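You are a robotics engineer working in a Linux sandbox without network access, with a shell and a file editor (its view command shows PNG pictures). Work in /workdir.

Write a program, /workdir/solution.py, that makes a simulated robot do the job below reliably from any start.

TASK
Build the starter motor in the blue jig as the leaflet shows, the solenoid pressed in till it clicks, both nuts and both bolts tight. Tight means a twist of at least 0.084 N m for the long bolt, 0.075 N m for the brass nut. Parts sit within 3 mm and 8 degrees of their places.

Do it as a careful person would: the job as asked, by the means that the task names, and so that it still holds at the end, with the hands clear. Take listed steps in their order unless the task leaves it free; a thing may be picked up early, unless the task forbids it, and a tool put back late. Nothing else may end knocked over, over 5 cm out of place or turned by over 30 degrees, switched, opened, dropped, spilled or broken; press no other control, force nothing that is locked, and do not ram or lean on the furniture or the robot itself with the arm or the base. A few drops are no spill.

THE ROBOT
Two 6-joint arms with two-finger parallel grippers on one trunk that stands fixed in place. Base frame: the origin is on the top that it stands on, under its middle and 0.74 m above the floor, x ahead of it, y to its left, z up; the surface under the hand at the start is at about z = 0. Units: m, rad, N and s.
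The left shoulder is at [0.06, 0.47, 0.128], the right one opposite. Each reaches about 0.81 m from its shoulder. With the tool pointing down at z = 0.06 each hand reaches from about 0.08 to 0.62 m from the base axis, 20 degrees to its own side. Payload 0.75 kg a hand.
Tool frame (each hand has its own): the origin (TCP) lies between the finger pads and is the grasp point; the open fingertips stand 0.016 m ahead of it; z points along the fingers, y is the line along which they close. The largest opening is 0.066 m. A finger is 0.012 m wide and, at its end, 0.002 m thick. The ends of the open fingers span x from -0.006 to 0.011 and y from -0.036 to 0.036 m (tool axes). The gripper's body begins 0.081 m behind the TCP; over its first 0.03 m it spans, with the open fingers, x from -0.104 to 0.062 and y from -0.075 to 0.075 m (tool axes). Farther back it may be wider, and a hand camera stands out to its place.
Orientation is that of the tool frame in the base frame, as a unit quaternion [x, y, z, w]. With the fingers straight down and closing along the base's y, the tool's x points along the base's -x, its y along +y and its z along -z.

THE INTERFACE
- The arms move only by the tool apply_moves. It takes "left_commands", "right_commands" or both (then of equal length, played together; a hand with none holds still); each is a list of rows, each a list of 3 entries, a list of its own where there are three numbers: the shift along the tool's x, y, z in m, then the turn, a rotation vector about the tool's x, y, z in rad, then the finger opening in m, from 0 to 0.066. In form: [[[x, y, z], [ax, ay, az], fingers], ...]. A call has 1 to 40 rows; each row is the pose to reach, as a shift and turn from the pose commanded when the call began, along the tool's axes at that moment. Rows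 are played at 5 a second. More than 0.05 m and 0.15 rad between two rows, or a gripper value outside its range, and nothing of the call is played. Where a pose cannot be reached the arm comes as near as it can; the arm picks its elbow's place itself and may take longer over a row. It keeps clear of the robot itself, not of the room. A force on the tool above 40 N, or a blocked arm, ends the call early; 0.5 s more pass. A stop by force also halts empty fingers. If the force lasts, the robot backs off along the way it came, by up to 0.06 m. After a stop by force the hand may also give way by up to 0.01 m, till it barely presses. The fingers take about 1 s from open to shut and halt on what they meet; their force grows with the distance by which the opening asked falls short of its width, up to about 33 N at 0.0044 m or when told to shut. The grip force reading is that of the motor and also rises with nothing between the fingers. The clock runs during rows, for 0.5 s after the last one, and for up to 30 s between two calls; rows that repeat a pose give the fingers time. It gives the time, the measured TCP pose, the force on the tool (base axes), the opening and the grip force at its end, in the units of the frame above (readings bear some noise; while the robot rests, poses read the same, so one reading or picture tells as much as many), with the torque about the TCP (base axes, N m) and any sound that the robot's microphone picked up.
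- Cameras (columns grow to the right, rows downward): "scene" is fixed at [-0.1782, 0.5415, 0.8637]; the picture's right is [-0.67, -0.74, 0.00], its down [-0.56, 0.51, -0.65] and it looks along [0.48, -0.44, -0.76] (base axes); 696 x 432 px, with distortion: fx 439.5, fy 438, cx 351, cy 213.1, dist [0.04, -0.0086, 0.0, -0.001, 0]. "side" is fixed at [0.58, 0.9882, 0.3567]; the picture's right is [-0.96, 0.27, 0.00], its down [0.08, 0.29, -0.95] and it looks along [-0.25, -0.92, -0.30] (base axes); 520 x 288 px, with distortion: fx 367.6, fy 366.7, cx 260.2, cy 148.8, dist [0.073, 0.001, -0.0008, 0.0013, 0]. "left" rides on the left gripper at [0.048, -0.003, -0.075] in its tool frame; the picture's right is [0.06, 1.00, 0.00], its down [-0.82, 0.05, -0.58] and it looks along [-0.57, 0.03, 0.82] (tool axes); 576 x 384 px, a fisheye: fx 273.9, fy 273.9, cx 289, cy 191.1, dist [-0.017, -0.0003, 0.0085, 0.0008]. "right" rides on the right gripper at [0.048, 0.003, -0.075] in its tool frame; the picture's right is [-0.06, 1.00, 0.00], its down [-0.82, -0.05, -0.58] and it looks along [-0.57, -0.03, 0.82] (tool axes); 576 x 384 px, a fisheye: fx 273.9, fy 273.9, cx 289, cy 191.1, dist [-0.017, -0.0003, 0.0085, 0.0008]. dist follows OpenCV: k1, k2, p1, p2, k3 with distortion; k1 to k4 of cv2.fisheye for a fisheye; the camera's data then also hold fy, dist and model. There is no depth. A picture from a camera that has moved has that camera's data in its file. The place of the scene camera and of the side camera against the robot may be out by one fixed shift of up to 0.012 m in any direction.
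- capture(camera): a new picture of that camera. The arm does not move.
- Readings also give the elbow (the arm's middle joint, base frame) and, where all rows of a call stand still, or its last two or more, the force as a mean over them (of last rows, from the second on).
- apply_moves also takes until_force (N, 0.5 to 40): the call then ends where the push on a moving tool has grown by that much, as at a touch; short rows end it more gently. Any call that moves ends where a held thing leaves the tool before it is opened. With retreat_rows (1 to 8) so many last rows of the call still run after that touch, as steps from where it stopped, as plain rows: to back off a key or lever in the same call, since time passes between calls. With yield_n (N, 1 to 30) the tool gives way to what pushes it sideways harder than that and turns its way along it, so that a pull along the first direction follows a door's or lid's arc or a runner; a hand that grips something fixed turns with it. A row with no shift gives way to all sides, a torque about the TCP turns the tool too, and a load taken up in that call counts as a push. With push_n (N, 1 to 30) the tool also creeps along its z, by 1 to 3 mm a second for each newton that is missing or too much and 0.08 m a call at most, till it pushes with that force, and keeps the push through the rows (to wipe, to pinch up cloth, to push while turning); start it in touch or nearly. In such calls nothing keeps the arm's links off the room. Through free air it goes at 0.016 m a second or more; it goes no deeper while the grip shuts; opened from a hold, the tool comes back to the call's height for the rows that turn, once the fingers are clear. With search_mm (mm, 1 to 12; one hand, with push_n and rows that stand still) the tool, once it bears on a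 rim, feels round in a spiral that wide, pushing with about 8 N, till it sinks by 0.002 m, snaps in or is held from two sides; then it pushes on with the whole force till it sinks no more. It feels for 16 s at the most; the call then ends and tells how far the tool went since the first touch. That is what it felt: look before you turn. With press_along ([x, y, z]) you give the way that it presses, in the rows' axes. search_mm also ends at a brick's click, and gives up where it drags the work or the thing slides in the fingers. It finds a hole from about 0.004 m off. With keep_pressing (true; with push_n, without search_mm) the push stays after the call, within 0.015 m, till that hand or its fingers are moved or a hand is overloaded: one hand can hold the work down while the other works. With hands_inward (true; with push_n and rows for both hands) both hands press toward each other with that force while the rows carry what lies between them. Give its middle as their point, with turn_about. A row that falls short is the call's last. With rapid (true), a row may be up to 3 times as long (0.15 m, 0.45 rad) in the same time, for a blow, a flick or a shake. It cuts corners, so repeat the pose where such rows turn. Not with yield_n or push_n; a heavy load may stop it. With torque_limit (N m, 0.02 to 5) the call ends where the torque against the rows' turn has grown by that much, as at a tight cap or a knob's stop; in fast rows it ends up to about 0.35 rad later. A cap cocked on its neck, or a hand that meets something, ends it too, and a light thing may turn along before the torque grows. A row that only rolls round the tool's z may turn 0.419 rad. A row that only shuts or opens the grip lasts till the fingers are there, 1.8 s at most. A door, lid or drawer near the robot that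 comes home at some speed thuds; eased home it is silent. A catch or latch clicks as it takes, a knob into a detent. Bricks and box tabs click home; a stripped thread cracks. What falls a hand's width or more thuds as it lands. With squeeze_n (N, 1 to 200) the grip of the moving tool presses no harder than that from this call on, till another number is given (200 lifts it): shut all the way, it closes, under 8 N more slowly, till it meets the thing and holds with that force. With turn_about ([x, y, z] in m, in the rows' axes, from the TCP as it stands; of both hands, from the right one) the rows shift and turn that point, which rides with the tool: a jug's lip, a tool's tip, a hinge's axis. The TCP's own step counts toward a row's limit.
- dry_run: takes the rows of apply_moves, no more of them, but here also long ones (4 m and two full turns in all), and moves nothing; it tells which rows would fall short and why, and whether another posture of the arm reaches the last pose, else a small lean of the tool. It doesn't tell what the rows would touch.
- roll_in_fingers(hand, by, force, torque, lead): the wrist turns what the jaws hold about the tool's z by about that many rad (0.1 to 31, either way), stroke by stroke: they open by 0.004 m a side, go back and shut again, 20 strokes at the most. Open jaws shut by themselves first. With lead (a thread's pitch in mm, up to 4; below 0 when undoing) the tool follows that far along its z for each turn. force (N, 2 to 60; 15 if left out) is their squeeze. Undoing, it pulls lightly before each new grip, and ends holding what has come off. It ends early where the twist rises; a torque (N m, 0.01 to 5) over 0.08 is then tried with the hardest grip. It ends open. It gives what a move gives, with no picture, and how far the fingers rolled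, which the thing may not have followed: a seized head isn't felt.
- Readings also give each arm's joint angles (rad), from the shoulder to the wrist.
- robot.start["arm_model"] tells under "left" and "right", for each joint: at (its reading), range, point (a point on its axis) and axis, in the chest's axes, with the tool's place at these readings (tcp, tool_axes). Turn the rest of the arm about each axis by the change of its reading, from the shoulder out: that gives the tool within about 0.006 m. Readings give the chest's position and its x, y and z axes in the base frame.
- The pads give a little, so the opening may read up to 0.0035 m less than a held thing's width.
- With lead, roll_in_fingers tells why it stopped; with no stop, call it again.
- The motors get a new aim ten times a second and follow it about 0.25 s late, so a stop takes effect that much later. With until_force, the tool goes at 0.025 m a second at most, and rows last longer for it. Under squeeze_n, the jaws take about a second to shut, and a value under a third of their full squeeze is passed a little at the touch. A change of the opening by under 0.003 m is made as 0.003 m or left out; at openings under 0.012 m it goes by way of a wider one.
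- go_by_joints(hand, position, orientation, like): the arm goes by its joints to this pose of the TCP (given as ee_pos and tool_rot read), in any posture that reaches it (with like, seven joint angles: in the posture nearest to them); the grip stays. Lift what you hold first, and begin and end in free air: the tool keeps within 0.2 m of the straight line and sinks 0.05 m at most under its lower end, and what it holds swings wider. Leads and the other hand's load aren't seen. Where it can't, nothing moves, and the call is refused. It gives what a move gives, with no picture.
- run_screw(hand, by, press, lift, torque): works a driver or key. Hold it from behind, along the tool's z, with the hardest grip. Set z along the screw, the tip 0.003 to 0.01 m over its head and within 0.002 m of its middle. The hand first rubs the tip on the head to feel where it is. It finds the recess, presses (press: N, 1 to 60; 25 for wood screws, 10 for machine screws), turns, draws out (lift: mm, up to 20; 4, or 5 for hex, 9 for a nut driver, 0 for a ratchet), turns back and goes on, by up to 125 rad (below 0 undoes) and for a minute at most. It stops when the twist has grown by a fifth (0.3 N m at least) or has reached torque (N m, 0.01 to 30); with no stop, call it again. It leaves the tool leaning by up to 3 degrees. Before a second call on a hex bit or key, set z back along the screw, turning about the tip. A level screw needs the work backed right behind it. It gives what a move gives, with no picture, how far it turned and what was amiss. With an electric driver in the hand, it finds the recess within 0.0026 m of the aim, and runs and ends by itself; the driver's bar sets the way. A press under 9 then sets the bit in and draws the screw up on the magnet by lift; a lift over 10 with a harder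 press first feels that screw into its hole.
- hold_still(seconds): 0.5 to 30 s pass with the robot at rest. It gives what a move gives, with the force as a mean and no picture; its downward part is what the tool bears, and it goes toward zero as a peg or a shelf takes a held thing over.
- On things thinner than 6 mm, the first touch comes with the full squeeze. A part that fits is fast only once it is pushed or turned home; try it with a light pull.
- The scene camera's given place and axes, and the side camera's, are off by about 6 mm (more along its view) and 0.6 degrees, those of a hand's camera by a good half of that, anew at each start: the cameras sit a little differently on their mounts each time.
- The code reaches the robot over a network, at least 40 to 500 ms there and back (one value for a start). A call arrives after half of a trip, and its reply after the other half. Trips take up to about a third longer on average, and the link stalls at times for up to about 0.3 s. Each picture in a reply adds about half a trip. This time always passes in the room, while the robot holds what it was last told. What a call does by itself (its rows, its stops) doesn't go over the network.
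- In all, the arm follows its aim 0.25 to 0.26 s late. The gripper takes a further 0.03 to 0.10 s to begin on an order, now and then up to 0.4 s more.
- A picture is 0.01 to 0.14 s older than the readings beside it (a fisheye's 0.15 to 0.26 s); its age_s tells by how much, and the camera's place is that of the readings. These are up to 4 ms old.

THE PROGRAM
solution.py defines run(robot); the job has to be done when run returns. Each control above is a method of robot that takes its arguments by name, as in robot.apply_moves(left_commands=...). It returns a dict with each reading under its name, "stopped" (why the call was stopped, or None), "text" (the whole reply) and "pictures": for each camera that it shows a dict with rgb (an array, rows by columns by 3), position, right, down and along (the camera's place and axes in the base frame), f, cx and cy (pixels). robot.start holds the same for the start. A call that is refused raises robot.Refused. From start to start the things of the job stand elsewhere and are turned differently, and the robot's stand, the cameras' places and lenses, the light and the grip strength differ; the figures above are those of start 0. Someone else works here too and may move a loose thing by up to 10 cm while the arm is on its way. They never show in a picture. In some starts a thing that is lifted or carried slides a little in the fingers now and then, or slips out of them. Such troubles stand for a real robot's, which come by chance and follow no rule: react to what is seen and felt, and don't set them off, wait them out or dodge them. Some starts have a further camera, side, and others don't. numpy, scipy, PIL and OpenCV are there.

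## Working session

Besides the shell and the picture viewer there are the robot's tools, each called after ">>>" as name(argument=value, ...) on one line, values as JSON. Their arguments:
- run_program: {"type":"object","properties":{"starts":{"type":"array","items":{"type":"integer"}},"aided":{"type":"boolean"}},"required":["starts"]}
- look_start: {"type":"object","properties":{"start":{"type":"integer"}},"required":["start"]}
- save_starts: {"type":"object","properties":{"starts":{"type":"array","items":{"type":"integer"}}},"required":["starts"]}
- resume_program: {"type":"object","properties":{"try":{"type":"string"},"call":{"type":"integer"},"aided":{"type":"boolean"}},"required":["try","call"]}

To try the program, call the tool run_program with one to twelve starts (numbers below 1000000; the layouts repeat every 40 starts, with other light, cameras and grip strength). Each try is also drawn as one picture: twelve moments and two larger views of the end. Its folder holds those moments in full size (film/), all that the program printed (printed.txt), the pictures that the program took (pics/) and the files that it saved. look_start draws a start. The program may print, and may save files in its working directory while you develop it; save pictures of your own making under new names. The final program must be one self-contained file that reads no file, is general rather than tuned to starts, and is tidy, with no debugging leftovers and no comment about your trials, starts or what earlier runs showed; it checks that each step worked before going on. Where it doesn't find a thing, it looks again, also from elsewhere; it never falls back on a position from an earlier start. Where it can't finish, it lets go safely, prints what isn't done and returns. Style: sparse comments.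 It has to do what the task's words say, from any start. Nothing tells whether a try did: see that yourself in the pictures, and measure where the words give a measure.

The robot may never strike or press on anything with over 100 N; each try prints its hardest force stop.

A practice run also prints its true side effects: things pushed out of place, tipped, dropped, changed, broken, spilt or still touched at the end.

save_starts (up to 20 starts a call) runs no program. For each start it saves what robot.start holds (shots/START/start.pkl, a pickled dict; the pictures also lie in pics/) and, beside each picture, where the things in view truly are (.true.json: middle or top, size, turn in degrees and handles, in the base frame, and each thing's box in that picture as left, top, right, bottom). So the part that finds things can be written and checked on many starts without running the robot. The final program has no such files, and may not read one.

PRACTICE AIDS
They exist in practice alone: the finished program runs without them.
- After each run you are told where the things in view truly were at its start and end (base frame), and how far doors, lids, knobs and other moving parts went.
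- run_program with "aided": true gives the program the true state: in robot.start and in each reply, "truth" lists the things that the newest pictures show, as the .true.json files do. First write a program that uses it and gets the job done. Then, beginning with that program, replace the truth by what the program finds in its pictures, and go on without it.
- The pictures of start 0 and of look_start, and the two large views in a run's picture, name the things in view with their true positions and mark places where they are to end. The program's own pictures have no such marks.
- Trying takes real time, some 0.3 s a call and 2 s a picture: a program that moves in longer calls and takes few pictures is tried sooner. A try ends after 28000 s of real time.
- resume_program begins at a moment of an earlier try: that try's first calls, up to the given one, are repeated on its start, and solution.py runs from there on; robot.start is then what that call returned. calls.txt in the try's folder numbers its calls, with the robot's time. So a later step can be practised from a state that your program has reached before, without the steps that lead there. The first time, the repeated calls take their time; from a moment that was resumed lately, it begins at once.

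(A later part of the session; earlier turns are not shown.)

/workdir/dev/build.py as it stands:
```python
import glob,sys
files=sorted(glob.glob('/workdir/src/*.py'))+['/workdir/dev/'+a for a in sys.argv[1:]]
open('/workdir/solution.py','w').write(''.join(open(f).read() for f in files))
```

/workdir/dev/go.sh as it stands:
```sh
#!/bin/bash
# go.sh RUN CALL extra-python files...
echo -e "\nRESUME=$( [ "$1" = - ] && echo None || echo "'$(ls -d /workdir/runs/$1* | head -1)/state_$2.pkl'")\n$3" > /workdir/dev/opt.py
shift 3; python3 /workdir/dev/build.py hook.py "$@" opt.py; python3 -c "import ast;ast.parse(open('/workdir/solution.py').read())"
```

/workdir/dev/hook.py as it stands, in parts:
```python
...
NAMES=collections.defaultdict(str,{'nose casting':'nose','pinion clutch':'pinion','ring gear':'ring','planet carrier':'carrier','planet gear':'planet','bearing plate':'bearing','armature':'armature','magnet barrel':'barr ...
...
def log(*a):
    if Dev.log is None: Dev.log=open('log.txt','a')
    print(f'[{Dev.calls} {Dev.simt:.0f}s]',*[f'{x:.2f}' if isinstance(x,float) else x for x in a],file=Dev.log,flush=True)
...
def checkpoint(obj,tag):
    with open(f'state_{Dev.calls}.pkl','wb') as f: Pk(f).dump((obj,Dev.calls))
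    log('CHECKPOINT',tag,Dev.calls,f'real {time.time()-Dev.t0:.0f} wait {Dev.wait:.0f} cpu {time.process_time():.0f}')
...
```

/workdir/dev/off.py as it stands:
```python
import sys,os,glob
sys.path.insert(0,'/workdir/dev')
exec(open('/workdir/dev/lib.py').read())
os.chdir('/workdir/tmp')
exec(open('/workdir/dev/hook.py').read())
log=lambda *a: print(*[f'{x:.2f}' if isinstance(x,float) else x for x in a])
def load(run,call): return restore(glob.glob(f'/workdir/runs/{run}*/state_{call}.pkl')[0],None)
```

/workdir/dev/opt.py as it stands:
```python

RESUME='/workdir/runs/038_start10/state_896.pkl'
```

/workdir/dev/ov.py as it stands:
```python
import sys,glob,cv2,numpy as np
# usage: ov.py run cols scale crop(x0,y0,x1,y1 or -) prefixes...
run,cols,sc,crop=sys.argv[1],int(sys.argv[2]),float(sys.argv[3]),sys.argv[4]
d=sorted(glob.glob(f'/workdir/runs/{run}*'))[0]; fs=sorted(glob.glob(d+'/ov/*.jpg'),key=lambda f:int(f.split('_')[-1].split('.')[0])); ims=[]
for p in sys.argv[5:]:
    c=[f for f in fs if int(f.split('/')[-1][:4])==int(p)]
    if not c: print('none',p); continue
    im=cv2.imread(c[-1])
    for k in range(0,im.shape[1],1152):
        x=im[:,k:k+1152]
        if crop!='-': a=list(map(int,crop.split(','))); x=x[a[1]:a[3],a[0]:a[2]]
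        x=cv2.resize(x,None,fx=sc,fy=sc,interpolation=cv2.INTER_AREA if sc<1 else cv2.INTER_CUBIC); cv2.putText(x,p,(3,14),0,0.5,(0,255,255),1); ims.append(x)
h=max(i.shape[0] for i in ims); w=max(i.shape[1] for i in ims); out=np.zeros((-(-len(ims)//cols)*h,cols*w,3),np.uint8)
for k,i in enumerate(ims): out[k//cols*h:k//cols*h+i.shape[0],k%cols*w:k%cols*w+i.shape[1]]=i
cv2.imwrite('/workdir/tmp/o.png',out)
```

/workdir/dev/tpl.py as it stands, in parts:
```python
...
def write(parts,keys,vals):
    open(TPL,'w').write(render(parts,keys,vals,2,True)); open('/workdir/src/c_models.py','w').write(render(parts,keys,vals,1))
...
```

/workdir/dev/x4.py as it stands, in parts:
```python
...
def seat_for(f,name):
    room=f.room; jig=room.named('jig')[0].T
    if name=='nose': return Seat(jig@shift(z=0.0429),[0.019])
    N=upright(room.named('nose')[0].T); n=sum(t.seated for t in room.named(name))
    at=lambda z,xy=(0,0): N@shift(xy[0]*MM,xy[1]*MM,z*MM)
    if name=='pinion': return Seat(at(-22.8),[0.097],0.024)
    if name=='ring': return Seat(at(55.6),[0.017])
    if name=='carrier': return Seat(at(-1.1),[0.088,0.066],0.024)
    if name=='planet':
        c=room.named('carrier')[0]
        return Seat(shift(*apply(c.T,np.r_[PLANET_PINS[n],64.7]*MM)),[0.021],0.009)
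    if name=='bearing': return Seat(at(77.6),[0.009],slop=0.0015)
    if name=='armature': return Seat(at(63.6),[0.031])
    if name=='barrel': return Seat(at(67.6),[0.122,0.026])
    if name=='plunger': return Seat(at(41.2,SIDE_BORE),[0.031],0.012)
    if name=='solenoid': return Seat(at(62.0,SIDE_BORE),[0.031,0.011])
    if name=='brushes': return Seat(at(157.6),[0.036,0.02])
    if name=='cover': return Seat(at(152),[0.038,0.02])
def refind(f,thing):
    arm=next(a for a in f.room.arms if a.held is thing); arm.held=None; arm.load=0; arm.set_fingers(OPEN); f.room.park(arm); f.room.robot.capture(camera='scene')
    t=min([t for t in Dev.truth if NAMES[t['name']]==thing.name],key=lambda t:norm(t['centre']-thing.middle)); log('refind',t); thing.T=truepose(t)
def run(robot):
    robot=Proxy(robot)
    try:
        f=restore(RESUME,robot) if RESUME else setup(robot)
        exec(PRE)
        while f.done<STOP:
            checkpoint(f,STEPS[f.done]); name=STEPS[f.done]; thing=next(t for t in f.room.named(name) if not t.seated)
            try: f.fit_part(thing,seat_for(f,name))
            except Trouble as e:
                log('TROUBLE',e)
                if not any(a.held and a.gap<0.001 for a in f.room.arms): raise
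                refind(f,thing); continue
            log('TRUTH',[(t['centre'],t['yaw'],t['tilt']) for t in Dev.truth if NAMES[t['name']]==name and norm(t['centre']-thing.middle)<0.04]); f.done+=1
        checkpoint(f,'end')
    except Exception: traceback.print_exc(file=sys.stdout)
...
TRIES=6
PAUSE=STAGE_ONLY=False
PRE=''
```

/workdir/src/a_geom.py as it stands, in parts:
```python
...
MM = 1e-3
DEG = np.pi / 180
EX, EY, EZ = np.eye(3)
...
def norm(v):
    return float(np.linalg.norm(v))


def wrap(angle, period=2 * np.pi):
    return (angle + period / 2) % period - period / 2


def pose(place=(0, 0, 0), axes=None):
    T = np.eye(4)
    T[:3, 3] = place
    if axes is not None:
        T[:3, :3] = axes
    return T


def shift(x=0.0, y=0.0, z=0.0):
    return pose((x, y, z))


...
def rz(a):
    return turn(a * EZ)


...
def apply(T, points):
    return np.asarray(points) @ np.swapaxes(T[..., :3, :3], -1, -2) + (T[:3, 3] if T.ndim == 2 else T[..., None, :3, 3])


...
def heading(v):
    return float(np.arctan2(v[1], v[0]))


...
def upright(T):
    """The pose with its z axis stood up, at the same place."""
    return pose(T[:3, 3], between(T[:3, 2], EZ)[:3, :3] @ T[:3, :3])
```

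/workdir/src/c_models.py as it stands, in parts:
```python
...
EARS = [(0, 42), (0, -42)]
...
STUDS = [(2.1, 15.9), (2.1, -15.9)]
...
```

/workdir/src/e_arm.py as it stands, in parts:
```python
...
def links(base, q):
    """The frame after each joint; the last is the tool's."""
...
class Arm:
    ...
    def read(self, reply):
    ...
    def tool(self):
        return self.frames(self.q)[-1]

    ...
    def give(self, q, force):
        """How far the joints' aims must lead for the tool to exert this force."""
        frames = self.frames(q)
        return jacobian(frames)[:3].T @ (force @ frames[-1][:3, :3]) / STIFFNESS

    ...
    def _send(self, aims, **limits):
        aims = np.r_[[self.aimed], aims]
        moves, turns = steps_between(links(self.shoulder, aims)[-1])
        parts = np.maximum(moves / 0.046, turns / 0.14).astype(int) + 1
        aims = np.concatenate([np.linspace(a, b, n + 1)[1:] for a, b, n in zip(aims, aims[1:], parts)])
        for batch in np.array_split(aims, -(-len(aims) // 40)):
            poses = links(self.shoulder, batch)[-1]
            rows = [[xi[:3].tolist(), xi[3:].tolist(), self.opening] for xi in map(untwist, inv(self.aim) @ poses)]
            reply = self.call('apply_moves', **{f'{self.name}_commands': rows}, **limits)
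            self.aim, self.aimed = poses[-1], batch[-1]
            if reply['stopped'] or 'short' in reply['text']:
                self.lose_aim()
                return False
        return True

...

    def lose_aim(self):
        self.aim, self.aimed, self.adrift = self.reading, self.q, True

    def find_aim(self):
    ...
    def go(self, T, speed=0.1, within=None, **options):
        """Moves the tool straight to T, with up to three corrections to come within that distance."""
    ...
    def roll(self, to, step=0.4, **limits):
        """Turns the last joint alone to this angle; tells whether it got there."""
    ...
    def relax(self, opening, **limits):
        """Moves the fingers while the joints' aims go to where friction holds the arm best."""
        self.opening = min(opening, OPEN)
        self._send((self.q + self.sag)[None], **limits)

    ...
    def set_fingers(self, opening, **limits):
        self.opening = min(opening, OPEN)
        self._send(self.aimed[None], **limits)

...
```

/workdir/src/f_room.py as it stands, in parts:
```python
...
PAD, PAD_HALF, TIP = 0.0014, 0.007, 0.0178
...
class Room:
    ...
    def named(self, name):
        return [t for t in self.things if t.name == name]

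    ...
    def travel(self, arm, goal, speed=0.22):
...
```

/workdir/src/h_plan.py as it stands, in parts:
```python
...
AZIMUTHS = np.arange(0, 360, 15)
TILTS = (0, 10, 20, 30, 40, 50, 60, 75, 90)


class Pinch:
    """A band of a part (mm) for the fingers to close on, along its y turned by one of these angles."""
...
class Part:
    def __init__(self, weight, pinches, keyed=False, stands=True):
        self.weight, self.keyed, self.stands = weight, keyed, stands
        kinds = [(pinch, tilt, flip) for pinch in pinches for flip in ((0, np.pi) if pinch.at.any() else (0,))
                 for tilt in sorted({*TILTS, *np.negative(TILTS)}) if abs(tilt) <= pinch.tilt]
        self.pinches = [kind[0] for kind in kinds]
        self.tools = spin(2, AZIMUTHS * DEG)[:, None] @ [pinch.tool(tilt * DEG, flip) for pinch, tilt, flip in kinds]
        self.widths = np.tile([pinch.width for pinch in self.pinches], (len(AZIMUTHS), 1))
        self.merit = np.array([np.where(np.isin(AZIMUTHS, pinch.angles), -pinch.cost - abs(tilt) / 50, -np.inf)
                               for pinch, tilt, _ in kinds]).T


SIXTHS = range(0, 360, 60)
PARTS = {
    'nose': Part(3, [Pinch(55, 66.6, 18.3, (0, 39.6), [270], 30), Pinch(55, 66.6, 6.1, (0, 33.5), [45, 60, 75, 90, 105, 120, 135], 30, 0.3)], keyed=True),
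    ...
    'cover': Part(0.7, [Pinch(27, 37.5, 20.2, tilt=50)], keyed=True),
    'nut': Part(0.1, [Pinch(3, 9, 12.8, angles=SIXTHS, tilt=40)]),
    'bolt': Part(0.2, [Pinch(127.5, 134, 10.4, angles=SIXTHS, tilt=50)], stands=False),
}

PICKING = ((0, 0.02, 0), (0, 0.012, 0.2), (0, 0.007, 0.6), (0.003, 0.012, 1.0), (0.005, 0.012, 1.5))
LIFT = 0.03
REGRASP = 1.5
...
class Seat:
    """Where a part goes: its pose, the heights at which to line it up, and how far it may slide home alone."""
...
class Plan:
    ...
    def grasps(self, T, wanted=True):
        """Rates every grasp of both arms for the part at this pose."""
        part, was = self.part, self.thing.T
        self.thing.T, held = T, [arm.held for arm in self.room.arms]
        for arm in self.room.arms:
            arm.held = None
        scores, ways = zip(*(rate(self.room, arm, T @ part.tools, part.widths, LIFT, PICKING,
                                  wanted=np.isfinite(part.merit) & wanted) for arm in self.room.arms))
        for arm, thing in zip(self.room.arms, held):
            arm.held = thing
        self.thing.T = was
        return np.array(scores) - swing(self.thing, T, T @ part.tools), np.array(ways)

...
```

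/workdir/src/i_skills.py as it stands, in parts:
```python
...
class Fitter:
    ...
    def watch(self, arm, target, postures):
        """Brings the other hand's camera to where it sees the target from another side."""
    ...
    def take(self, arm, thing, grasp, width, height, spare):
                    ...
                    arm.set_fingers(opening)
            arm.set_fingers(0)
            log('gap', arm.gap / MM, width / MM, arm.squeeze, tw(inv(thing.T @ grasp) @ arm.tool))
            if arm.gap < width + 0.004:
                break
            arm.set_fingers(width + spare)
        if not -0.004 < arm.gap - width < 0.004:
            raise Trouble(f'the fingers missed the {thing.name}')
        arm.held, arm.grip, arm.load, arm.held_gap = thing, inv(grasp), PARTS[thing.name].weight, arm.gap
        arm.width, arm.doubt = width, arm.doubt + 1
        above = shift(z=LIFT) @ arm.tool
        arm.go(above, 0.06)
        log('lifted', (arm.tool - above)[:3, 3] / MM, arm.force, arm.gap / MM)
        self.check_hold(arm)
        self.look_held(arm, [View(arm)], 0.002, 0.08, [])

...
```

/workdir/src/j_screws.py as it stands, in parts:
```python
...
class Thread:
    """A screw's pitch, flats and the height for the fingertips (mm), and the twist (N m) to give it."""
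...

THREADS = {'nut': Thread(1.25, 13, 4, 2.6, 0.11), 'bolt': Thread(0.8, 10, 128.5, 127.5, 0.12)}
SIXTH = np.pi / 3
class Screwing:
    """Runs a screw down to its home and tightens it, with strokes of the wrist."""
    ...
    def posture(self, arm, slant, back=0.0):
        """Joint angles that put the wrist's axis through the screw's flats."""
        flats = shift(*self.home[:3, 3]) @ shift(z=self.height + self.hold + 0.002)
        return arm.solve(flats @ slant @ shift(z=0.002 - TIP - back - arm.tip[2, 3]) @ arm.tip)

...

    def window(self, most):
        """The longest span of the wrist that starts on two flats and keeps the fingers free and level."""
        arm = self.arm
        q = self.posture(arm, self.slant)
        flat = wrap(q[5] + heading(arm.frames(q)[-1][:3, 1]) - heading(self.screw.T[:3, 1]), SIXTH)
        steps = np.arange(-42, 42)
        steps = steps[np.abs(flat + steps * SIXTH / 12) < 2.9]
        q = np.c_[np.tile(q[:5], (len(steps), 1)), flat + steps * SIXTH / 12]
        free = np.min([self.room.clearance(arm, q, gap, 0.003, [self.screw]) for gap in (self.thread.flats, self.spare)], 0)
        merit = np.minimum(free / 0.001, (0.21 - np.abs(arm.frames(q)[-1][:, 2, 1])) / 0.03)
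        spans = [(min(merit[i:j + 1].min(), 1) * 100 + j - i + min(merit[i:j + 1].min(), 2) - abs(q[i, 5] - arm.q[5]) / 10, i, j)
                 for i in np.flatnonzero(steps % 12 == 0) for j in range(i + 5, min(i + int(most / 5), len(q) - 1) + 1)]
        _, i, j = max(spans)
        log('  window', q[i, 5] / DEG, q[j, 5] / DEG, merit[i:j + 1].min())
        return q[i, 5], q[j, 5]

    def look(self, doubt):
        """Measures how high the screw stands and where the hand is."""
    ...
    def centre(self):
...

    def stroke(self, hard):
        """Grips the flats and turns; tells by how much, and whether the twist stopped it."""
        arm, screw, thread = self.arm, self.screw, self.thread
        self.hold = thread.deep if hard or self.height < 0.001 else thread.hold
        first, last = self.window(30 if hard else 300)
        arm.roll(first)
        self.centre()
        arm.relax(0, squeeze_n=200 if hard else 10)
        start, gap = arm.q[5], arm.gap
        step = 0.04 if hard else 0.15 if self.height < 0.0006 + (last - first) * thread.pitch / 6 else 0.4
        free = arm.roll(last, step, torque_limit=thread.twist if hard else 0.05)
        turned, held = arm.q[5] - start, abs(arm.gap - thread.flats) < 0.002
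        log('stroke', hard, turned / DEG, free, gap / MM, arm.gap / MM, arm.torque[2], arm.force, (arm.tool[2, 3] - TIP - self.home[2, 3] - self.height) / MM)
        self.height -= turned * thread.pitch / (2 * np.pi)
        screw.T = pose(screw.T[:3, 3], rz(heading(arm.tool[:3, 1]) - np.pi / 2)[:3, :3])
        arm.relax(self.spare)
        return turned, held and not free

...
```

```bash
cd /workdir; cut -c1-200 runs/040_start10/log.txt
```

```text
[896 0s] start lead [ -2.7 -16.9  -6.    2.4   5.2   2.3] sag [  0.5 -19.7  -6.8   2.    1.5   0.3] z 210.02
[897 1167s] 0.01 lead [ -2.2  13.  -14.8   1.8  13.6   6.8] sag [  0.5 -19.7  -6.8   2.    1.5   0.3] z 259.54
[898 1169s] 0 lead [-6.5  3.4 -3.1  0.4 10.1  6.6] sag [  0.5 -19.7  -6.8   2.    1.5   0.3] z 243.54
[899 1170s] 0.01 lead [ -5.7  10.6 -11.4   3.9  12.2   8.3] sag [  0.5 -19.7  -6.8   2.    1.5   0.3] z 259.44
[900 1172s] 0 lead [-5.9  0.5  2.2  0.6  5.9  6.6] sag [  0.5 -19.7  -6.8   2.    1.5   0.3] z 243.76
[901 1172s] found lead [-1.7 -4.5 -1.1  1.1  3.7  4.6] sag [  0.5 -19.7  -6.8   2.    1.5   0.3] z 240.44
[902 1174s] 0.01 lead [  2.1  -4.4 -18.7   2.9   1.9   3.3] sag [  0.5 -19.7  -6.8   2.    1.5   0.3] z 250.35
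[903 1175s] 0 lead [ -2.8 -34.4   2.6   0.7  -5.8   3.6] sag [  0.5 -19.7  -6.8   2.    1.5   0.3] z 239.25
[904 1177s] 0.01 lead [-2.6 -9.5 -6.2  4.  -4.6  3.3] sag [  0.5 -19.7  -6.8   2.    1.5   0.3] z 251.64
[905 1178s] 0 lead [ -0.7 -36.1   4.8  -1.3  -6.7   3.6] sag [  0.5 -19.7  -6.8   2.    1.5   0.3] z 239.16
[906 1179s] relax lead [  0.8 -17.7  -9.9   1.1   3.5   0.3] sag [  0.5 -19.7  -6.8   2.    1.5   0.3] z 239.15
[907 1183s] ('roll', True) lead [  0.2 -17.8  -8.1   0.9   0.2   1.3] sag [  0.5 -19.7  -6.8   2.    1.5   0.3] z 239.66
[908 1186s] ('roll', True) lead [  0.2 -17.7  -5.9   0.9   0.4  -5.7] sag [  0.5 -19.7  -6.8   2.    1.5   0.3] z 240.35
[909 1187s] still lead [  0.5 -17.7  -5.5  -1.    0.7   0.3] sag [  0.5 -19.7  -6.8   2.    1.5   0.3] z 240.45
[910 1189s] 0.01 lead [  2.1 -10.6  -7.5  -1.5  -3.2   3.3] sag [  0.5 -19.7  -6.8   2.    1.5   0.3] z 250.75
[911 1190s] 0 lead [  0.1 -32.9   2.2  -1.   -5.9   3.6] sag [  0.5 -19.7  -6.8   2.    1.5   0.3] z 239.84
[912 1192s] 0.01 lead [ 2.7 -9.8 -8.2  0.7 -5.3  1.3] sag [  0.5 -19.7  -6.8   2.    1.5   0.3] z 250.95
[913 1193s] 0 lead [ -3.1 -34.1   4.2   5.9  -9.3  -2.9] sag [  0.5 -19.7  -6.8   2.    1.5   0.3] z 239.87
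```

```bash
cd /workdir; python3 - <<'EOF'
import re
p='src/e_arm.py'; s=open(p).read()
s=s.replace('''    def lose_aim(self):
        self.aim, self.aimed, self.adrift = self.reading, self.q, True
''','''    def lose_aim(self, aimed=None):
        """After a stop the motors keep their lead, but their aims are known only roughly."""
        self.aimed = self.q + self.sag + self.give(self.q, self.load * EZ) if aimed is None else aimed
        self.aim, self.adrift, self.doubt = links(self.shoulder, self.aimed)[-1], True, self.doubt + 1
''')
s=s.replace('''            self.lose_aim()
            return False
        self.aim, self.aimed = self.aim @ rz(angle)''','''            self.lose_aim(np.r_[self.aimed[:5], self.q[5]])
            return False
        self.aim, self.aimed = self.aim @ rz(angle)''')
open(p,'w').write(s)
p='src/j_screws.py'; s=open(p).read()
i=s.index('    def stroke(self, hard):')
s=s[:i]+'''    def tighten(self, last):
        """Turns on with the hardest grip; tells whether the twist stopped that twice running."""
        arm, stops = self.arm, 0
        arm.set_fingers(0, squeeze_n=200)
        while stops < 2 and arm.q[5] < last - 0.1:
            free = arm.roll(min(last, arm.q[5] + 0.35), 0.04, torque_limit=self.thread.twist)
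            stops = 0 if free else stops + 1
            log('  tighten', free, arm.q[5] / DEG, arm.gap / MM, arm.torque[2])
        return stops == 2

    def stroke(self):
        """Grips the flats and turns; tells by how much, and whether the screw came tight."""
        arm, screw, thread = self.arm, self.screw, self.thread
        self.hold = thread.deep if self.height < 0.0015 else thread.hold
        first, last = self.window()
        arm.roll(first)
        self.centre()
        arm.relax(0, squeeze_n=10)
        start, tight = arm.q[5], False
        if abs(arm.gap - thread.flats) < 0.002:
            step = 0.15 if self.height < 0.001 + (last - first) * thread.pitch / 6 else 0.4
            tight = not arm.roll(last, step, torque_limit=0.05) and self.tighten(last)
        turned, held = arm.q[5] - start, abs(arm.gap - thread.flats) < 0.002
        log('stroke', first / DEG, last / DEG, turned / DEG, tight, arm.gap / MM, arm.force, (arm.tool[2, 3] - TIP - self.home[2, 3] - self.height) / MM)
        if held:
            self.height -= turned * thread.pitch / (2 * np.pi)
            screw.T = pose(screw.T[:3, 3], rz(heading(arm.tool[:3, 1]) - np.pi / 2)[:3, :3])
        arm.relax(self.spare, squeeze_n=200)
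        return turned * held, tight and held

    def run(self):
        """Tells whether the screw is home and tight."""
        arm, room = self.arm, self.room
        q = np.r_[self.posture(arm, self.slant)[:5], 0]
        self.fitter.watch(arm, apply(self.screw.T, self.hold * EZ), [arm.q, q])
        arm.set_fingers(self.spare + 0.006)
        room.travel(arm, np.r_[self.posture(arm, self.slant, 0.015)[:5], self.window()[0]])
        self.look(0.002)
        self.centre()
        arm.set_fingers(self.spare)
        rolled, idle, tight = 0, 0, False
        while idle < 5 and not tight:
            if not rolled:
                before = self.height
            turned, tight = self.stroke()
            rolled += max(turned, 0.01)
            if tight or turned < 0.3 or rolled > 5:
                self.look(0.0007)
                idle = 0 if before - self.height > self.thread.pitch * 0.4 else idle + 1
                rolled = 0
        arm.go(arm.tool @ shift(z=-0.035), 0.06)
        return tight and self.height < 0.0025
'''
s=s.replace("def window(self, most):","def window(self):").replace("min(i + int(most / 5), len(q) - 1) + 1)]","min(i + 60, len(q) - 1) + 1)]").replace("        log('  window', q[i, 5] / DEG, q[j, 5] / DEG, merit[i:j + 1].min())\n","")
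s=s.replace("Thread(1.25, 13, 4, 2.6, 0.11)","Thread(1.25, 13, 4, 2.8, 0.12)")
open(p,'w').write(s)
p='dev/x4.py'; s=open(p).read()
s=s.replace('''    if name=='cover': return Seat(at(152),[0.038,0.02])
''','''    if name=='cover': return Seat(at(152),[0.038,0.02])
    if name=='nut': return Seat(room.named('solenoid')[0].T@shift(*np.r_[STUDS[n],89.3]*MM),[0.0145],0.006)
    if name=='bolt': return Seat(at(BOLT_Z,EARS[n]),[0.118,0.011],0.06)
BOLT_Z=58
def home_for(f,name):
    room=f.room; N=upright(room.named('nose')[0].T); n=sum(t.seated for t in room.named(name))-1
    if name=='nut': return room.named('solenoid')[0].T@shift(*np.r_[STUDS[n],(82.3,79.4)[n]]*MM)
    return N@shift(*np.r_[EARS[n],BOLT_HOME]*MM)
BOLT_HOME=51
''')
s=s.replace('''            log('TRUTH',''','''            if name in THREADS:
                checkpoint(f,'placed')
                if PLACE_ONLY: return
                log('SCREWED',Screwing(f,thing,home_for(f,name)).run())
            log('TRUTH',''')
s=s.replace("PAUSE=STAGE_ONLY=False","PAUSE=STAGE_ONLY=PLACE_ONLY=False")
open(p,'w').write(s)
EOF
dev/go.sh 038 896 'STOP=15\nPRE="""arm=f.room.arms[1]; sc=f.sc; nut=sc.screw; arm.go(shift(z=0.03)@arm.tool,free=False); arm.adrift=True; arm.find_aim(); home=shift(z=0.0017)@sc.home; log(tw(inv(f.room.named("solenoid")[0].T)@home),nut.seated,f.done); log("SCREWED",Screwing(f,nut,home).run()); nut.seated=True; f.done=14"""' x4.py
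```

```text
(no output)
```

>>> resume_program(try="038_start10", call=896, aided=true)

```text
start 10: the program ran to its end; ended at 1389 s after 162 calls; force stops 0; side effects: st solenoid is still touched; picture: runs/041_start10/film.png
truly, at the start (base frame, m): nose casting middle [0.315, 0.212, 0.035], turned -102.0 degrees; pinion clutch middle [0.567, 0.224, 0.038], turned -176.0 degrees; ring gear middle [0.583, 0.362, 0.013], turned -61.0 degrees; planet carrier middle [0.252, 0.357, 0.038], turned 127.0 degrees; planet gear middle [0.239, 0.086, 0.006], turned -24.0 degrees; planet gear middle [0.184, 0.111, 0.006], turned 162.0 degrees; planet gear middle [0.206, 0.251, 0.006], turned 96.0 degrees; bearing plate middle [0.442, 0.015, 0.005], turned 166.0 degrees; armature middle [0.472, 0.42, 0.06], turned -100.0 degrees; magnet barrel middle [0.583, -0.402, 0.045], turned 69.0 degrees; solenoid plunger middle [0.224, -0.331, 0.022], turned -32.0 degrees; brush plate middle [0.252, -0.21, 0.016], turned -154.0 degrees; brush cover middle [0.19, -0.082, 0.02], turned -88.0 degrees; new solenoid middle [0.398, -0.414, 0.026], turned 106.0 degrees; long bolt middle [0.478, -0.195, 0.071], turned -111.0 degrees; long bolt middle [0.463, -0.236, 0.071], turned -111.0 degrees
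truly, at the end (base frame, m): nose casting middle [0.323, -0.045, 0.079], turned -90.0 degrees; armature middle [0.325, -0.031, 0.167], turned -73.0 degrees; magnet barrel middle [0.325, -0.03, 0.155], turned 128.0 degrees; brush plate middle [0.325, -0.051, 0.198], turned -91.0 degrees; brush cover middle [0.19, -0.082, 0.02], turned -88.0 degrees; new solenoid middle [0.325, -0.094, 0.153], turned -89.0 degrees; long bolt middle [0.478, -0.195, 0.071], turned -111.0 degrees; long bolt middle [0.463, -0.236, 0.071], turned -111.0 degrees; brass nut middle [0.341, -0.096, 0.19], turned 100.0 degrees; brass nut middle [0.309, -0.096, 0.195], turned 23.0 degrees; square block middle [0.296, -0.234, 0.012], turned -101.0 degrees; bolt block middle [0.471, -0.216, 0.021], turned -111.0 degrees; starter leaflet middle [0.644, -0.034, 0.133], turned -89.0 degrees; shaft block middle [0.48, 0.24, 0.021], turned -90.0 degrees
Traceback (most recent call last):
  File "solution.py", line 2038, in run
    try: f.fit_part(thing,seat_for(f,name))
         ~~~~~~~~~~^^^^^^^^^^^^^^^^^^^^^^^^
  File "solution.py", line 1759, in fit_part
    self.take(arm, thing, plan.part.tools[k], plan.part.widths[k], height, spare)
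    ~~~~~~~~~^^^^^^^^^^^^^^^^^^^^^^^^^^^^^^^^^^^^^^^^^^^^^^^^^^^^^^^^^^^^^^^^^^^^
  File "solution.py", line 1585, in take
    raise Trouble(f'the fingers missed the {thing.name}')
<run_path>.Trouble: the fingers missed the nut
```

```bash
cd /workdir; grep -v centre runs/041_start10/log.txt | cut -c1-200
```

```text
[898 1167s] [ 2.1 15.9 82.3  0.   0.   0. ] False 13
[898 1167s] driver 1 0.00 0.15
[904 1173s]   look 0.01 [   0.2    0.4    0.8    0.1   -0.  -168.3] tool [ 1.2 -1.2  0.2 -0.2 -0.1 -0.2] 0.63 0.46 [(0.19, 100.0)]
[910 1180s]   reply apply_moves stopped in row 3 (right hand): the torque grew by the amount asked; the commanded pose is now the measured one stopped in row 3 (right hand): the torque grew by the amo
[912 1183s]   reply apply_moves stopped in row 4 (right hand): the torque grew by the amount asked; the commanded pose is now the measured one stopped in row 4 (right hand): the torque grew by the amo
[912 1183s]   tighten False -101.41 12.00 -0.06
[913 1184s]   reply apply_moves stopped in row 4 (right hand): the torque grew by the amount asked; the commanded pose is now the measured one stopped in row 4 (right hand): the torque grew by the amo
[913 1184s]   tighten False -98.38 12.00 -0.11
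[913 1184s] stroke -108.84 -3.84 10.43 True 12.00 [-0.7 -1.4  0.1] 3.84
[916 1186s]   look 0.74 [   0.4    0.4    0.8   -0.    -0.  -118.5] tool [ 0.4 -0.4 -0.2 -0.1 -0.  -0. ] 0.60 0.29 [(0.19, 91.0)]
[917 1188s] SCREWED True
[917 1188s] CHECKPOINT nut 917 real 32 wait 29 cpu 2
[917 1188s] plan left [np.int64(16), np.int64(0)] True -3.28 -0.80 [ 5. 12.]
[920 1203s] locate nut [ 0.3  1.1 14.2] [-0.7  5.5  0.1] tool [-0.3  1.2  0.9 -0.2  0.1  0.3] 0.61
[924 1206s] locate nut [-0.2 -0.3  4. ] [-0.1 -0.1  0.1] tool [0.5 0.1 0.2 0.1 0.1 0. ] 0.63
[928 1211s] at grasp [-0.9  0.6  0.6 -0.1 -0.1  0. ] [ 5.2 -3.7 -2.3]
[930 1213s] gap 11.70 12.80 32.60 [ 0.3  0.1  0.7 -0.3  0.1 -0.2]
[931 1214s] lifted [ 0.1 -0.4 -1.5] [ 0.6 -0.8 -3.8] 11.70
[932 1214s] held nut [ 0.7  1.   1.2 -1.2  0.7 -0.2] 0.64/0.00 tool [0. 0. 0. 0. 0. 0.]
[932 1214s] insert -0.02 [0. 6.]
[935 1224s] route True 49 tilt 0.00 [-0.7  0.4  1.9 -1.   0.8  1.7] [-1.   0.6  0.7 -0.4  1.3  0.7] 2.26
[941 1232s] held nut [-0.2 -0.9 -0.6 -0.2 -1.5  0.5] 0.64/0.44 0.51/0.61 tool [-0.4 -0.4 -0.2 -0.8  0.4  0.1]
[941 1232s]   gate [ 0.3 -1.2 -2. ] [-0.  -2.5  1.1]
[947 1237s] held nut [-0.2 -0.4 -0.3 -0.6 -0.4 -0.2] 0.69/0.48 0.55/0.61 tool [-0.  -0.   0.1 -0.2 -0.5  0.1]
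[947 1237s]   gate [-0.5 -1.   0.4] [-1.2  0.   0.1]
[949 1240s] TROUBLE the nut slipped out of the fingers
[952 1246s] CHECKPOINT nut 952 real 83 wait 69 cpu 14
[952 1246s] plan right [np.int64(16), np.int64(4)] True -0.00 -0.00 [ 0. 20.]
[955 1252s] locate nut [ 1.5 -0.5 22.4] [ 3.5  2.5 -0.5] tool [-1.2 -0.2 -3.1  0.3 -0.3  0.2] 0.70
[959 1256s] locate nut [-1.8  1.1 -3.1] [0.7 0.3 0.8] tool [-1.4 -1.8  5.2 -0.3 -0.3 -0.1] 0.67
[960 1257s] at grasp [-0.1 -0.2 -0.8  0.  -0.  -0.2] [ 1.1 -0.5  2. ]
[962 1259s] gap 13.50 12.80 33.50 [-0.  -0.2 -0.4  0.  -0.  -0.1]
[963 1261s]   reply apply_moves stopped in row 5 (right hand): the held thing left the tool; the commanded pose is now the measured one stopped in row 5 (right hand): the held thing left the tool; the
[963 1261s] lifted [ 1.  -0.2 -5.9] [-5.1 -6.2 -4.4] 0.00
[963 1261s] TROUBLE the nut slipped out of the fingers
[967 1267s] CHECKPOINT nut 967 real 102 wait 86 cpu 15
[967 1267s] plan right [np.int64(16), np.int64(4)] True -0.00 -0.00 [ 0. 20.]
[970 1271s] locate nut [-1.3  2.2  5.3] [5.6 2.9 0.4] tool [-1.5 -0.7  2.3 -0.5 -0.4  0. ] 0.78
[974 1274s] locate nut [ 0.1 -1.2 -6.7] [-0.  -0.  -0.1] tool [ 0.1  0.1 -0.7  0.1  0.3 -0.2] 0.71
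[976 1278s] at grasp [ 0.  -0.7 -0.4 -0.  -0.1  0.1] [-5.4 -6.  -3.9]
[978 1280s] gap 12.20 12.80 33.10 [ 0.1 -0.2 -0.9 -0.1 -0.1 -0. ]
[979 1281s]   reply apply_moves stopped in row 5 (right hand): the held thing left the tool; the commanded pose is now the measured one stopped in row 5 (right hand): the held thing left the tool; the
[979 1281s] lifted [ 1.1  0.6 -8.2] [-4.5 -6.2 -5.1] 0.00
[979 1281s] TROUBLE the nut slipped out of the fingers
[983 1287s] CHECKPOINT nut 983 real 117 wait 100 cpu 16
[983 1287s] plan right [np.int64(16), np.int64(4)] True -0.00 -0.00 [ 0. 20.]
[986 1291s] locate nut [-0.4  0.9  4.3] [5.4 2.8 0.3] tool [-1.4 -0.7  1.6 -0.1 -0.3  0. ] 0.76
[991 1296s] locate nut [-0.2 -0.   0.4] [-0.1  0.  -0.3] tool [ 0.1  0.3 -1.8 -0.1  0.   0. ] 0.70
[993 1299s] at grasp [-0.3  0.4 -0.5  0.   0.   0.1] [-5.  -7.4 -4. ]
[995 1301s] gap 12.40 12.80 32.80 [-0.7  0.3 -0.7 -0.   0.2  0.2]
[996 1303s]   reply apply_moves stopped in row 5 (right hand): the held thing left the tool; the commanded pose is now the measured one stopped in row 5 (right hand): the held thing left the tool; the
[996 1303s] lifted [ 0.1  0.8 -5.7] [-4.  -5.6 -4. ] 0.00
[996 1303s] TROUBLE the nut slipped out of the fingers
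[1000 1308s] CHECKPOINT nut 1000 real 135 wait 118 cpu 17
[1000 1308s] plan right [np.int64(16), np.int64(4)] True -0.04 -0.00 [ 0. 20.]
[1003 1313s] locate nut [-0.9  0.3 -1.6] [5.7 2.8 0.2] tool [-1.4 -0.9  1.4 -0.2 -0.1 -0. ] 0.75
[1005 1314s] locate nut [ 0.  -0.   0.6] [-0.  0. -0.] tool [-0.   0.1 -0.   0.  -0.   0. ] 0.75
[1008 1318s] at grasp [ 0.  -0.1  0.3 -0.1  0.1  0.1] [-2.4 -4.6 -2.1]
[1010 1320s] gap 12.20 12.80 32.90 [-0.2 -0.2  0.2 -0.  -0.   0.2]
[1011 1322s]   reply apply_moves stopped in row 5 (right hand): the held thing left the tool; the commanded pose is now the measured one stopped in row 5 (right hand): the held thing left the tool; th
[1011 1322s] lifted [ 0.1  1.3 -8. ] [-3.9 -5.7 -3. ] 0.00
[1011 1322s] TROUBLE the nut slipped out of the fingers
[1015 1327s] CHECKPOINT nut 1015 real 153 wait 134 cpu 18
[1015 1327s] plan right [np.int64(16), np.int64(4)] True -0.04 -0.00 [ 0. 20.]
[1018 1332s] locate nut [-0.5  0.9  4.1] [5.5 2.5 0.4] tool [-1.4 -0.7  2.3 -0.1 -0.3  0. ] 0.65
[1020 1334s] locate nut [-0.2 -0.   0.9] [ 0.1  0.1 -0.1] tool [-0.3 -0.1 -0.6 -0.  -0.   0. ] 0.75
[1024 1338s] at grasp [-0.6 -0.6  1.   0.1  0.   0.2] [-1.7 -0.8 -0.9]
[1026 1340s] gap 12.40 12.80 32.80 [-1.2 -0.1  1.  -0.1 -0.1  0.6]
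[1027 1342s]   reply apply_moves stopped in row 5 (right hand): the held thing left the tool; the commanded pose is now the measured one stopped in row 5 (right hand): the held thing left the tool; th
[1027 1342s] lifted [ 0.6  1.9 -7.8] [-3.5 -5.7 -3.7] 0.00
[1027 1342s] TROUBLE the nut slipped out of the fingers
[1031 1348s] CHECKPOINT nut 1031 real 172 wait 152 cpu 19
[1031 1348s] plan right [np.int64(4), np.int64(4)] True -0.12 -0.00 [ 0. 20.]
[1034 1355s] locate nut [-2.  -0.8  0.2] [5.4 2.5 0.3] tool [ 1.2  0.8  1.7  0.3 -0.2  0. ] 0.80
[1038 1358s] locate nut [-0.2  0.6 -0.9] [-0.1 -0.1 -0.1] tool [-0.3  0.  -0.4  0.1  0.1 -0. ] 0.71
[1042 1363s] at grasp [ 0.4 -0.4 -1.1  0.2  0.  -0. ] [2.3 4.  0.6]
[1044 1365s] gap 12.20 12.80 32.40 [ 0.2 -0.2 -1.1  0.2  0.  -0.1]
[1045 1367s]   reply apply_moves stopped in row 5 (right hand): the held thing left the tool; the commanded pose is now the measured one stopped in row 5 (right hand): the held thing left the tool; th
[1045 1367s] lifted [ 0.   1.6 -6.3] [-3.3 -4.  -3.6] 0.00
[1045 1367s] TROUBLE the nut slipped out of the fingers
[1049 1374s] CHECKPOINT nut 1049 real 193 wait 172 cpu 20
[1049 1374s] plan right [np.int64(4), np.int64(4)] True -0.12 -0.00 [ 0. 20.]
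[1052 1382s] locate nut [-2.3  0.3  7.3] [4.7 1.5 1.1] tool [ 0.9  1.   6.7  0.4 -0.1  0.1] 0.60
[1055 1385s] locate nut [-2.   0.6  3.6] [ 0.2 -0.1 -0.1] tool [-0.   0.8 -0.9  0.5  0.   0.1] 0.68
[1056 1387s] at grasp [ 0.3  0.6 -0.6  0.  -0.   0.1] [1.1 2.4 2.8]
[1058 1389s] gap 7.00 12.80 33.60 [ 0.1  0.1  0.   0.1 -0.   0. ]
[1058 1389s] TROUBLE the fingers missed the nut
```

```bash
cd /workdir; ls runs/041_start10 runs/041_start10/pics | head -30; python3 - <<'EOF'
import json,glob
for f in sorted(glob.glob('/workdir/runs/041_start10/pics/*.true.json')):
    t=[(x['centre'],x['yaw']) for x in json.load(open(f))['things'] if x['name']=='brass nut' or 'new' in x['name']]
    print(f.split('/')[-1],t)
EOF
```

```text
runs/041_start10:
calls.txt
film
film.png
log.txt
met.txt
ov
pics
printed.txt
solution.py
state_1000.pkl
state_1015.pkl
state_1031.pkl
state_1049.pkl
state_917.pkl
state_952.pkl
state_967.pkl
state_983.pkl

runs/041_start10/pics:
1003_left.json
1003_left.png
1011_left.json
1011_left.png
1020_left.json
1020_left.png
1021_right.json
1021_right.png
1026_left.json
1026_left.png
```

```bash
cd /workdir; ls runs/041_start10/pics | wc -l; cat runs/041_start10/printed.txt | tail -5 | cut -c1-300; python3 dev/ov.py 041 4 0.5 - 916 941 947 955 959; du -sh runs; df -h /workdir | tail -1
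```

```text
66
    self.take(arm, thing, plan.part.tools[k], plan.part.widths[k], height, spare)
    ~~~~~~~~~^^^^^^^^^^^^^^^^^^^^^^^^^^^^^^^^^^^^^^^^^^^^^^^^^^^^^^^^^^^^^^^^^^^^
  File "solution.py", line 1585, in take
    raise Trouble(f'the fingers missed the {thing.name}')
<run_path>.Trouble: the fingers missed the nut
876M	runs
/dev/vda        252G  2.7G   79G   4% /
```

View /workdir/tmp/o.png

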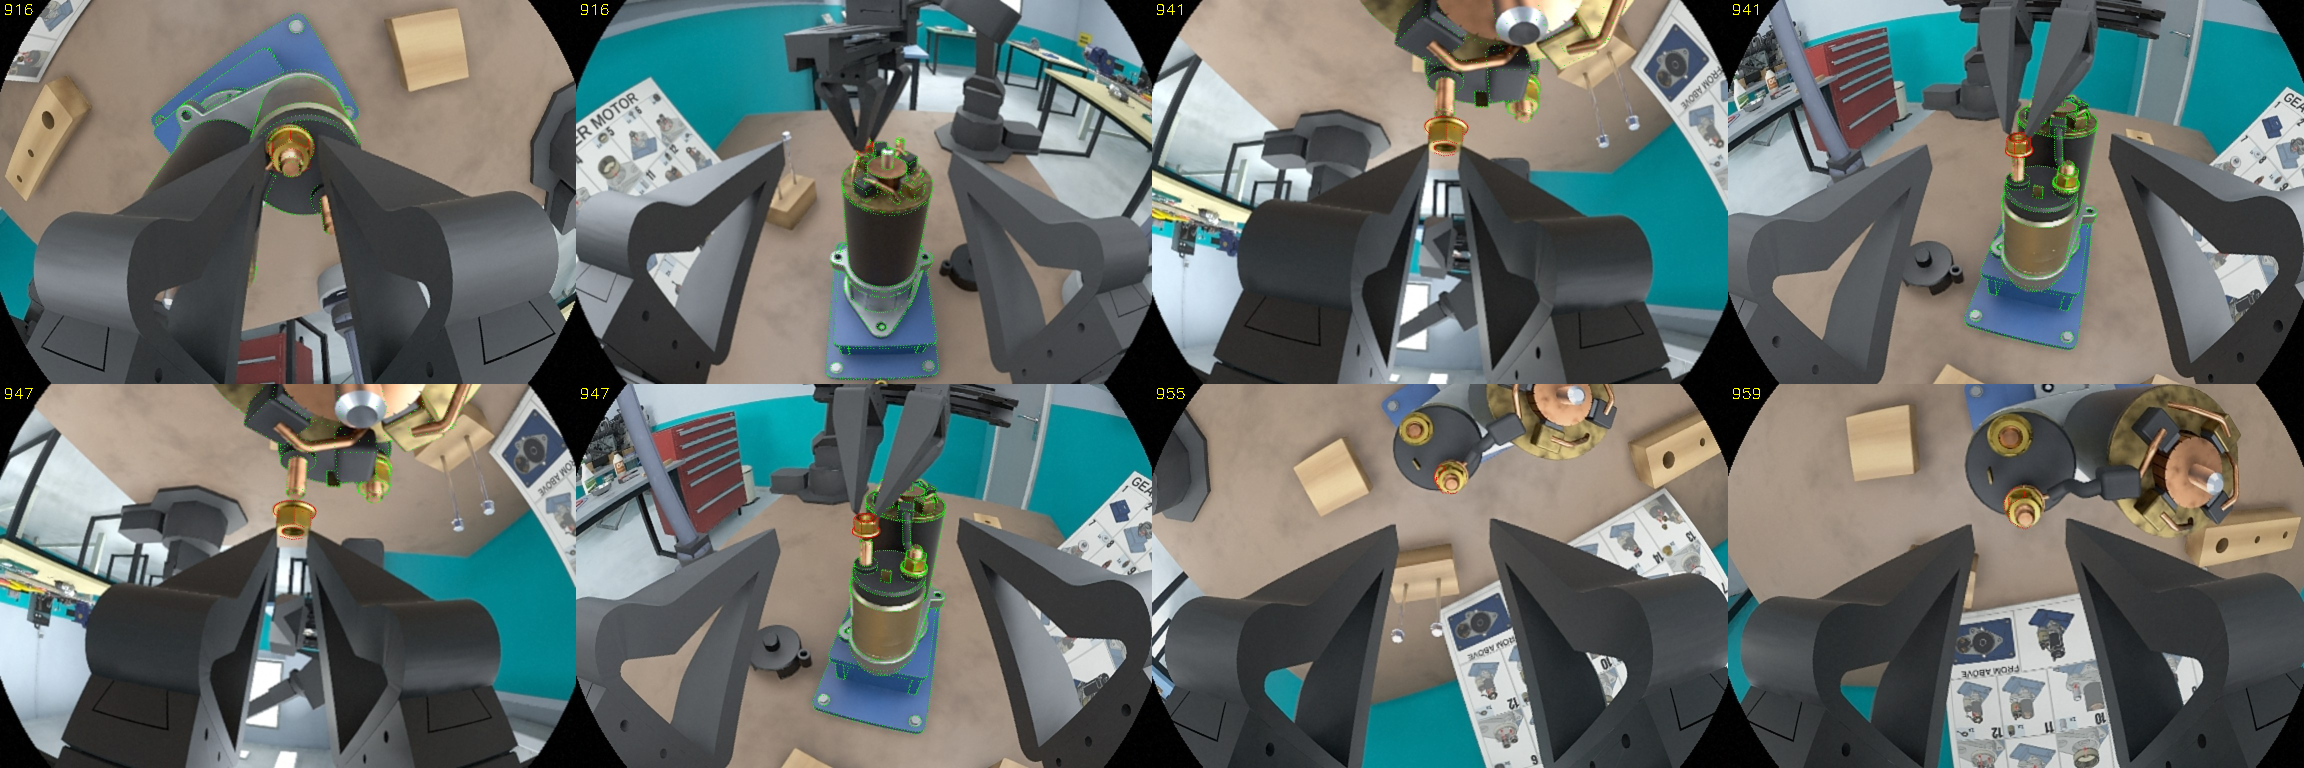

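```bash
cd /workdir; python3 - <<'EOF'
p='src/h_plan.py'; s=open(p).read()
s=s.replace('''        self.pinches = [kind[0] for kind in kinds]
''','''        self.pinches = [kind[0] for kind in kinds]
        self.picking = [way for way in PICKING if way[0] < pinches[0].high - pinches[0].low - 0.0035]
''')
s=s.replace('''PICKING = ((0, 0.02, 0), (0, 0.012, 0.2), (0, 0.007, 0.6), (0.003, 0.012, 1.0), (0.005, 0.012, 1.5))
''','')
s=s.replace('''TILTS = (0, 10, 20, 30, 40, 50, 60, 75, 90)
''','''TILTS = (0, 10, 20, 30, 40, 50, 60, 75, 90)
PICKING = ((0, 0.02, 0), (0, 0.012, 0.2), (0, 0.007, 0.6), (0.002, 0.012, 1.0), (0.002, 0.007, 1.4), (0.005, 0.012, 1.8))
''')
s=s.replace("LIFT, PICKING,","LIFT, part.picking,")
s=s.replace("SIXTHS = range(0, 360, 60)\n","SIXTHS, ASKEW = range(0, 360, 60), range(15, 360, 30)\n")
s=s.replace("Part(0.1, [Pinch(3, 9, 12.8, angles=SIXTHS, tilt=40)])","Part(0.1, [Pinch(3, 9, 12.8, angles=SIXTHS, tilt=40), Pinch(3, 9, 12.8, angles=ASKEW, tilt=40, cost=0.5)])")
s=s.replace("Part(0.2, [Pinch(127.5, 134, 10.4, angles=SIXTHS, tilt=50)], stands=False)","Part(0.2, [Pinch(127.5, 134, 10.4, angles=SIXTHS, tilt=50), Pinch(127.5, 134, 10.4, angles=ASKEW, tilt=50, cost=0.5)],\n                 stands=False)")
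open(p,'w').write(s)
p='src/i_skills.py'; s=open(p).read()
s=s.replace('''        arm.held, arm.grip, arm.load''','''        if thing.name in THREADS:
            grasp = rz(-wrap(heading(grasp[:3, 1]) - np.pi / 2, SIXTH)) @ grasp
        arm.held, arm.grip, arm.load''')
open(p,'w').write(s)
p='dev/x4.py'; s=open(p).read()
s=s.replace("np.r_[STUDS[n],89.3]*MM),[0.0145],0.006)","np.r_[STUDS[n],(89.3,86.6)[n]]*MM),[(0.0145,0.017)[n]],0.009)")
s=s.replace("if NAMES[t['name']]==thing.name],key","if NAMES[t['name']]==thing.name and not any(o.seated and norm(o.middle-t['centre'])<0.008 for o in f.room.named(thing.name))],key")
open(p,'w').write(s)
EOF
dev/go.sh 041 917 'STOP=16' x4.py
```

```text
(no output)
```

>>> resume_program(try="041_start10", call=917, aided=true)

```text
start 10: the program ran to its end; ended at 1188 s after 0 calls; force stops 0; side effects: none; picture: runs/042_start10/film.png
truly, at the start (base frame, m): nose casting middle [0.315, 0.212, 0.035], turned -102.0 degrees; pinion clutch middle [0.567, 0.224, 0.038], turned -176.0 degrees; ring gear middle [0.583, 0.362, 0.013], turned -61.0 degrees; planet carrier middle [0.252, 0.357, 0.038], turned 127.0 degrees; planet gear middle [0.239, 0.086, 0.006], turned -24.0 degrees; planet gear middle [0.184, 0.111, 0.006], turned 162.0 degrees; planet gear middle [0.206, 0.251, 0.006], turned 96.0 degrees; bearing plate middle [0.442, 0.015, 0.005], turned 166.0 degrees; armature middle [0.472, 0.42, 0.06], turned -100.0 degrees; magnet barrel middle [0.583, -0.402, 0.045], turned 69.0 degrees; solenoid plunger middle [0.224, -0.331, 0.022], turned -32.0 degrees; brush plate middle [0.252, -0.21, 0.016], turned -154.0 degrees; brush cover middle [0.19, -0.082, 0.02], turned -88.0 degrees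; new solenoid middle [0.398, -0.414, 0.026], turned 106.0 degrees; long bolt middle [0.478, -0.195, 0.071], turned -111.0 degrees; long bolt middle [0.463, -0.236, 0.071], turned -111.0 degrees
truly, at the end (base frame, m): nose casting middle [0.323, -0.045, 0.079], turned -90.0 degrees; armature middle [0.326, -0.03, 0.167], turned -73.0 degrees; magnet barrel middle [0.325, -0.03, 0.155], turned 127.0 degrees; brush plate middle [0.325, -0.051, 0.198], turned -90.0 degrees; brush cover middle [0.19, -0.082, 0.02], turned -88.0 degrees; new solenoid middle [0.325, -0.094, 0.153], turned -90.0 degrees; long bolt middle [0.478, -0.195, 0.071], turned -111.0 degrees; long bolt middle [0.463, -0.236, 0.071], turned -111.0 degrees; brass nut middle [0.341, -0.096, 0.19], turned 91.0 degrees; brass nut middle [0.324, 0.073, 0.005], turned 23.0 degrees; square block middle [0.296, -0.234, 0.012], turned -101.0 degrees; bolt block middle [0.471, -0.216, 0.021], turned -111.0 degrees; shaft block middle [0.48, 0.24, 0.021], turned -90.0 degrees; starter leaflet middle [0.644, -0.034, 0.133], turned -89.0 degrees
Traceback (most recent call last):
  File "solution.py", line 2042, in run
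    try: f.fit_part(thing,seat_for(f,name))
         ~~~~~~~~~~^^^^^^^^^^^^^^^^^^^^^^^^
  File "solution.py", line 1762, in fit_part
    arm, k, (height, spare), direct = plan.pick()
                                      ~~~~~~~~~^^
  File "solution.py", line 1494, in pick
    raise Trouble(f'no grasp was found for the {self.thing.name}')
<run_path>.Trouble: no grasp was found for the nut
```

```bash
cd /workdir; grep -v "centre\|reply" runs/042_start10/log.txt | cut -c1-170
```

```text
[917 0s] CHECKPOINT nut 917 real 25 wait 0 cpu 1
[917 0s] TROUBLE no grasp was found for the nut
```

```bash
cd /workdir; cat > tmp/a.py <<'EOF'
exec(open('/workdir/dev/off.py').read())
f=load('041',917)
for t in f.room.things: print(t.name,t.seated,t.covered,t.middle/MM,round(heading(t.T[:3,0])/DEG,1))
EOF
python3 tmp/a.py
```

```text
jig False False [318.7 -27.9  31.2] -90.1
leaflet False False [609.2 -22.8 130. ] 0.0
nose True False [320.1 -38.2  78.3] -90.1
pinion True True [320.9 -23.   58.3] 157.6
ring True True [321.8 -23.3 111. ] 89.8
carrier True True [322.1 -23.1  80.1] -6.8
planet True True [324.3  -8.  112.9] 52.3
planet True True [308.1 -28.3 113.1] -134.6
planet True True [333.9 -32.3 113. ] -112.6
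bearing True True [321.9 -23.6 126.3] 149.1
armature True False [322.4 -24.7 167.1] -75.5
barrel True False [322.  -23.3 156.3] 113.3
plunger True True [321.7 -87.4 105.9] -37.6
brushes True False [321.7 -44.2 200.8] -90.1
cover False False [190. -82.  20.] -88.0
solenoid True False [321.6 -87.2 152.5] -90.1
bolt False False [ 478. -195.   71.] -111.0
bolt False False [ 463. -236.   71.] -111.0
stand False False [ 470.5 -215.5   21. ] 69.9
rack False False [480. 240.  21.] 0.0
pad False False [ 296. -234.   12.] -101.0
nut True False [337.9 -89.7 191.3] 151.4
nut False False [324.   73.    4.5] 0.0
```

```bash
cd /workdir; dev/go.sh 041 917 'STOP=16\nPRE="""for t in f.room.things:\n  if not t.seated and t.name not in ("jig","leaflet"): t.T=shift(-0.003,0.007)@t.T\nt=f.room.named("nut")[1]; t.T=t.T@rz(23*DEG)"""' x4.py
```

```text
(no output)
```

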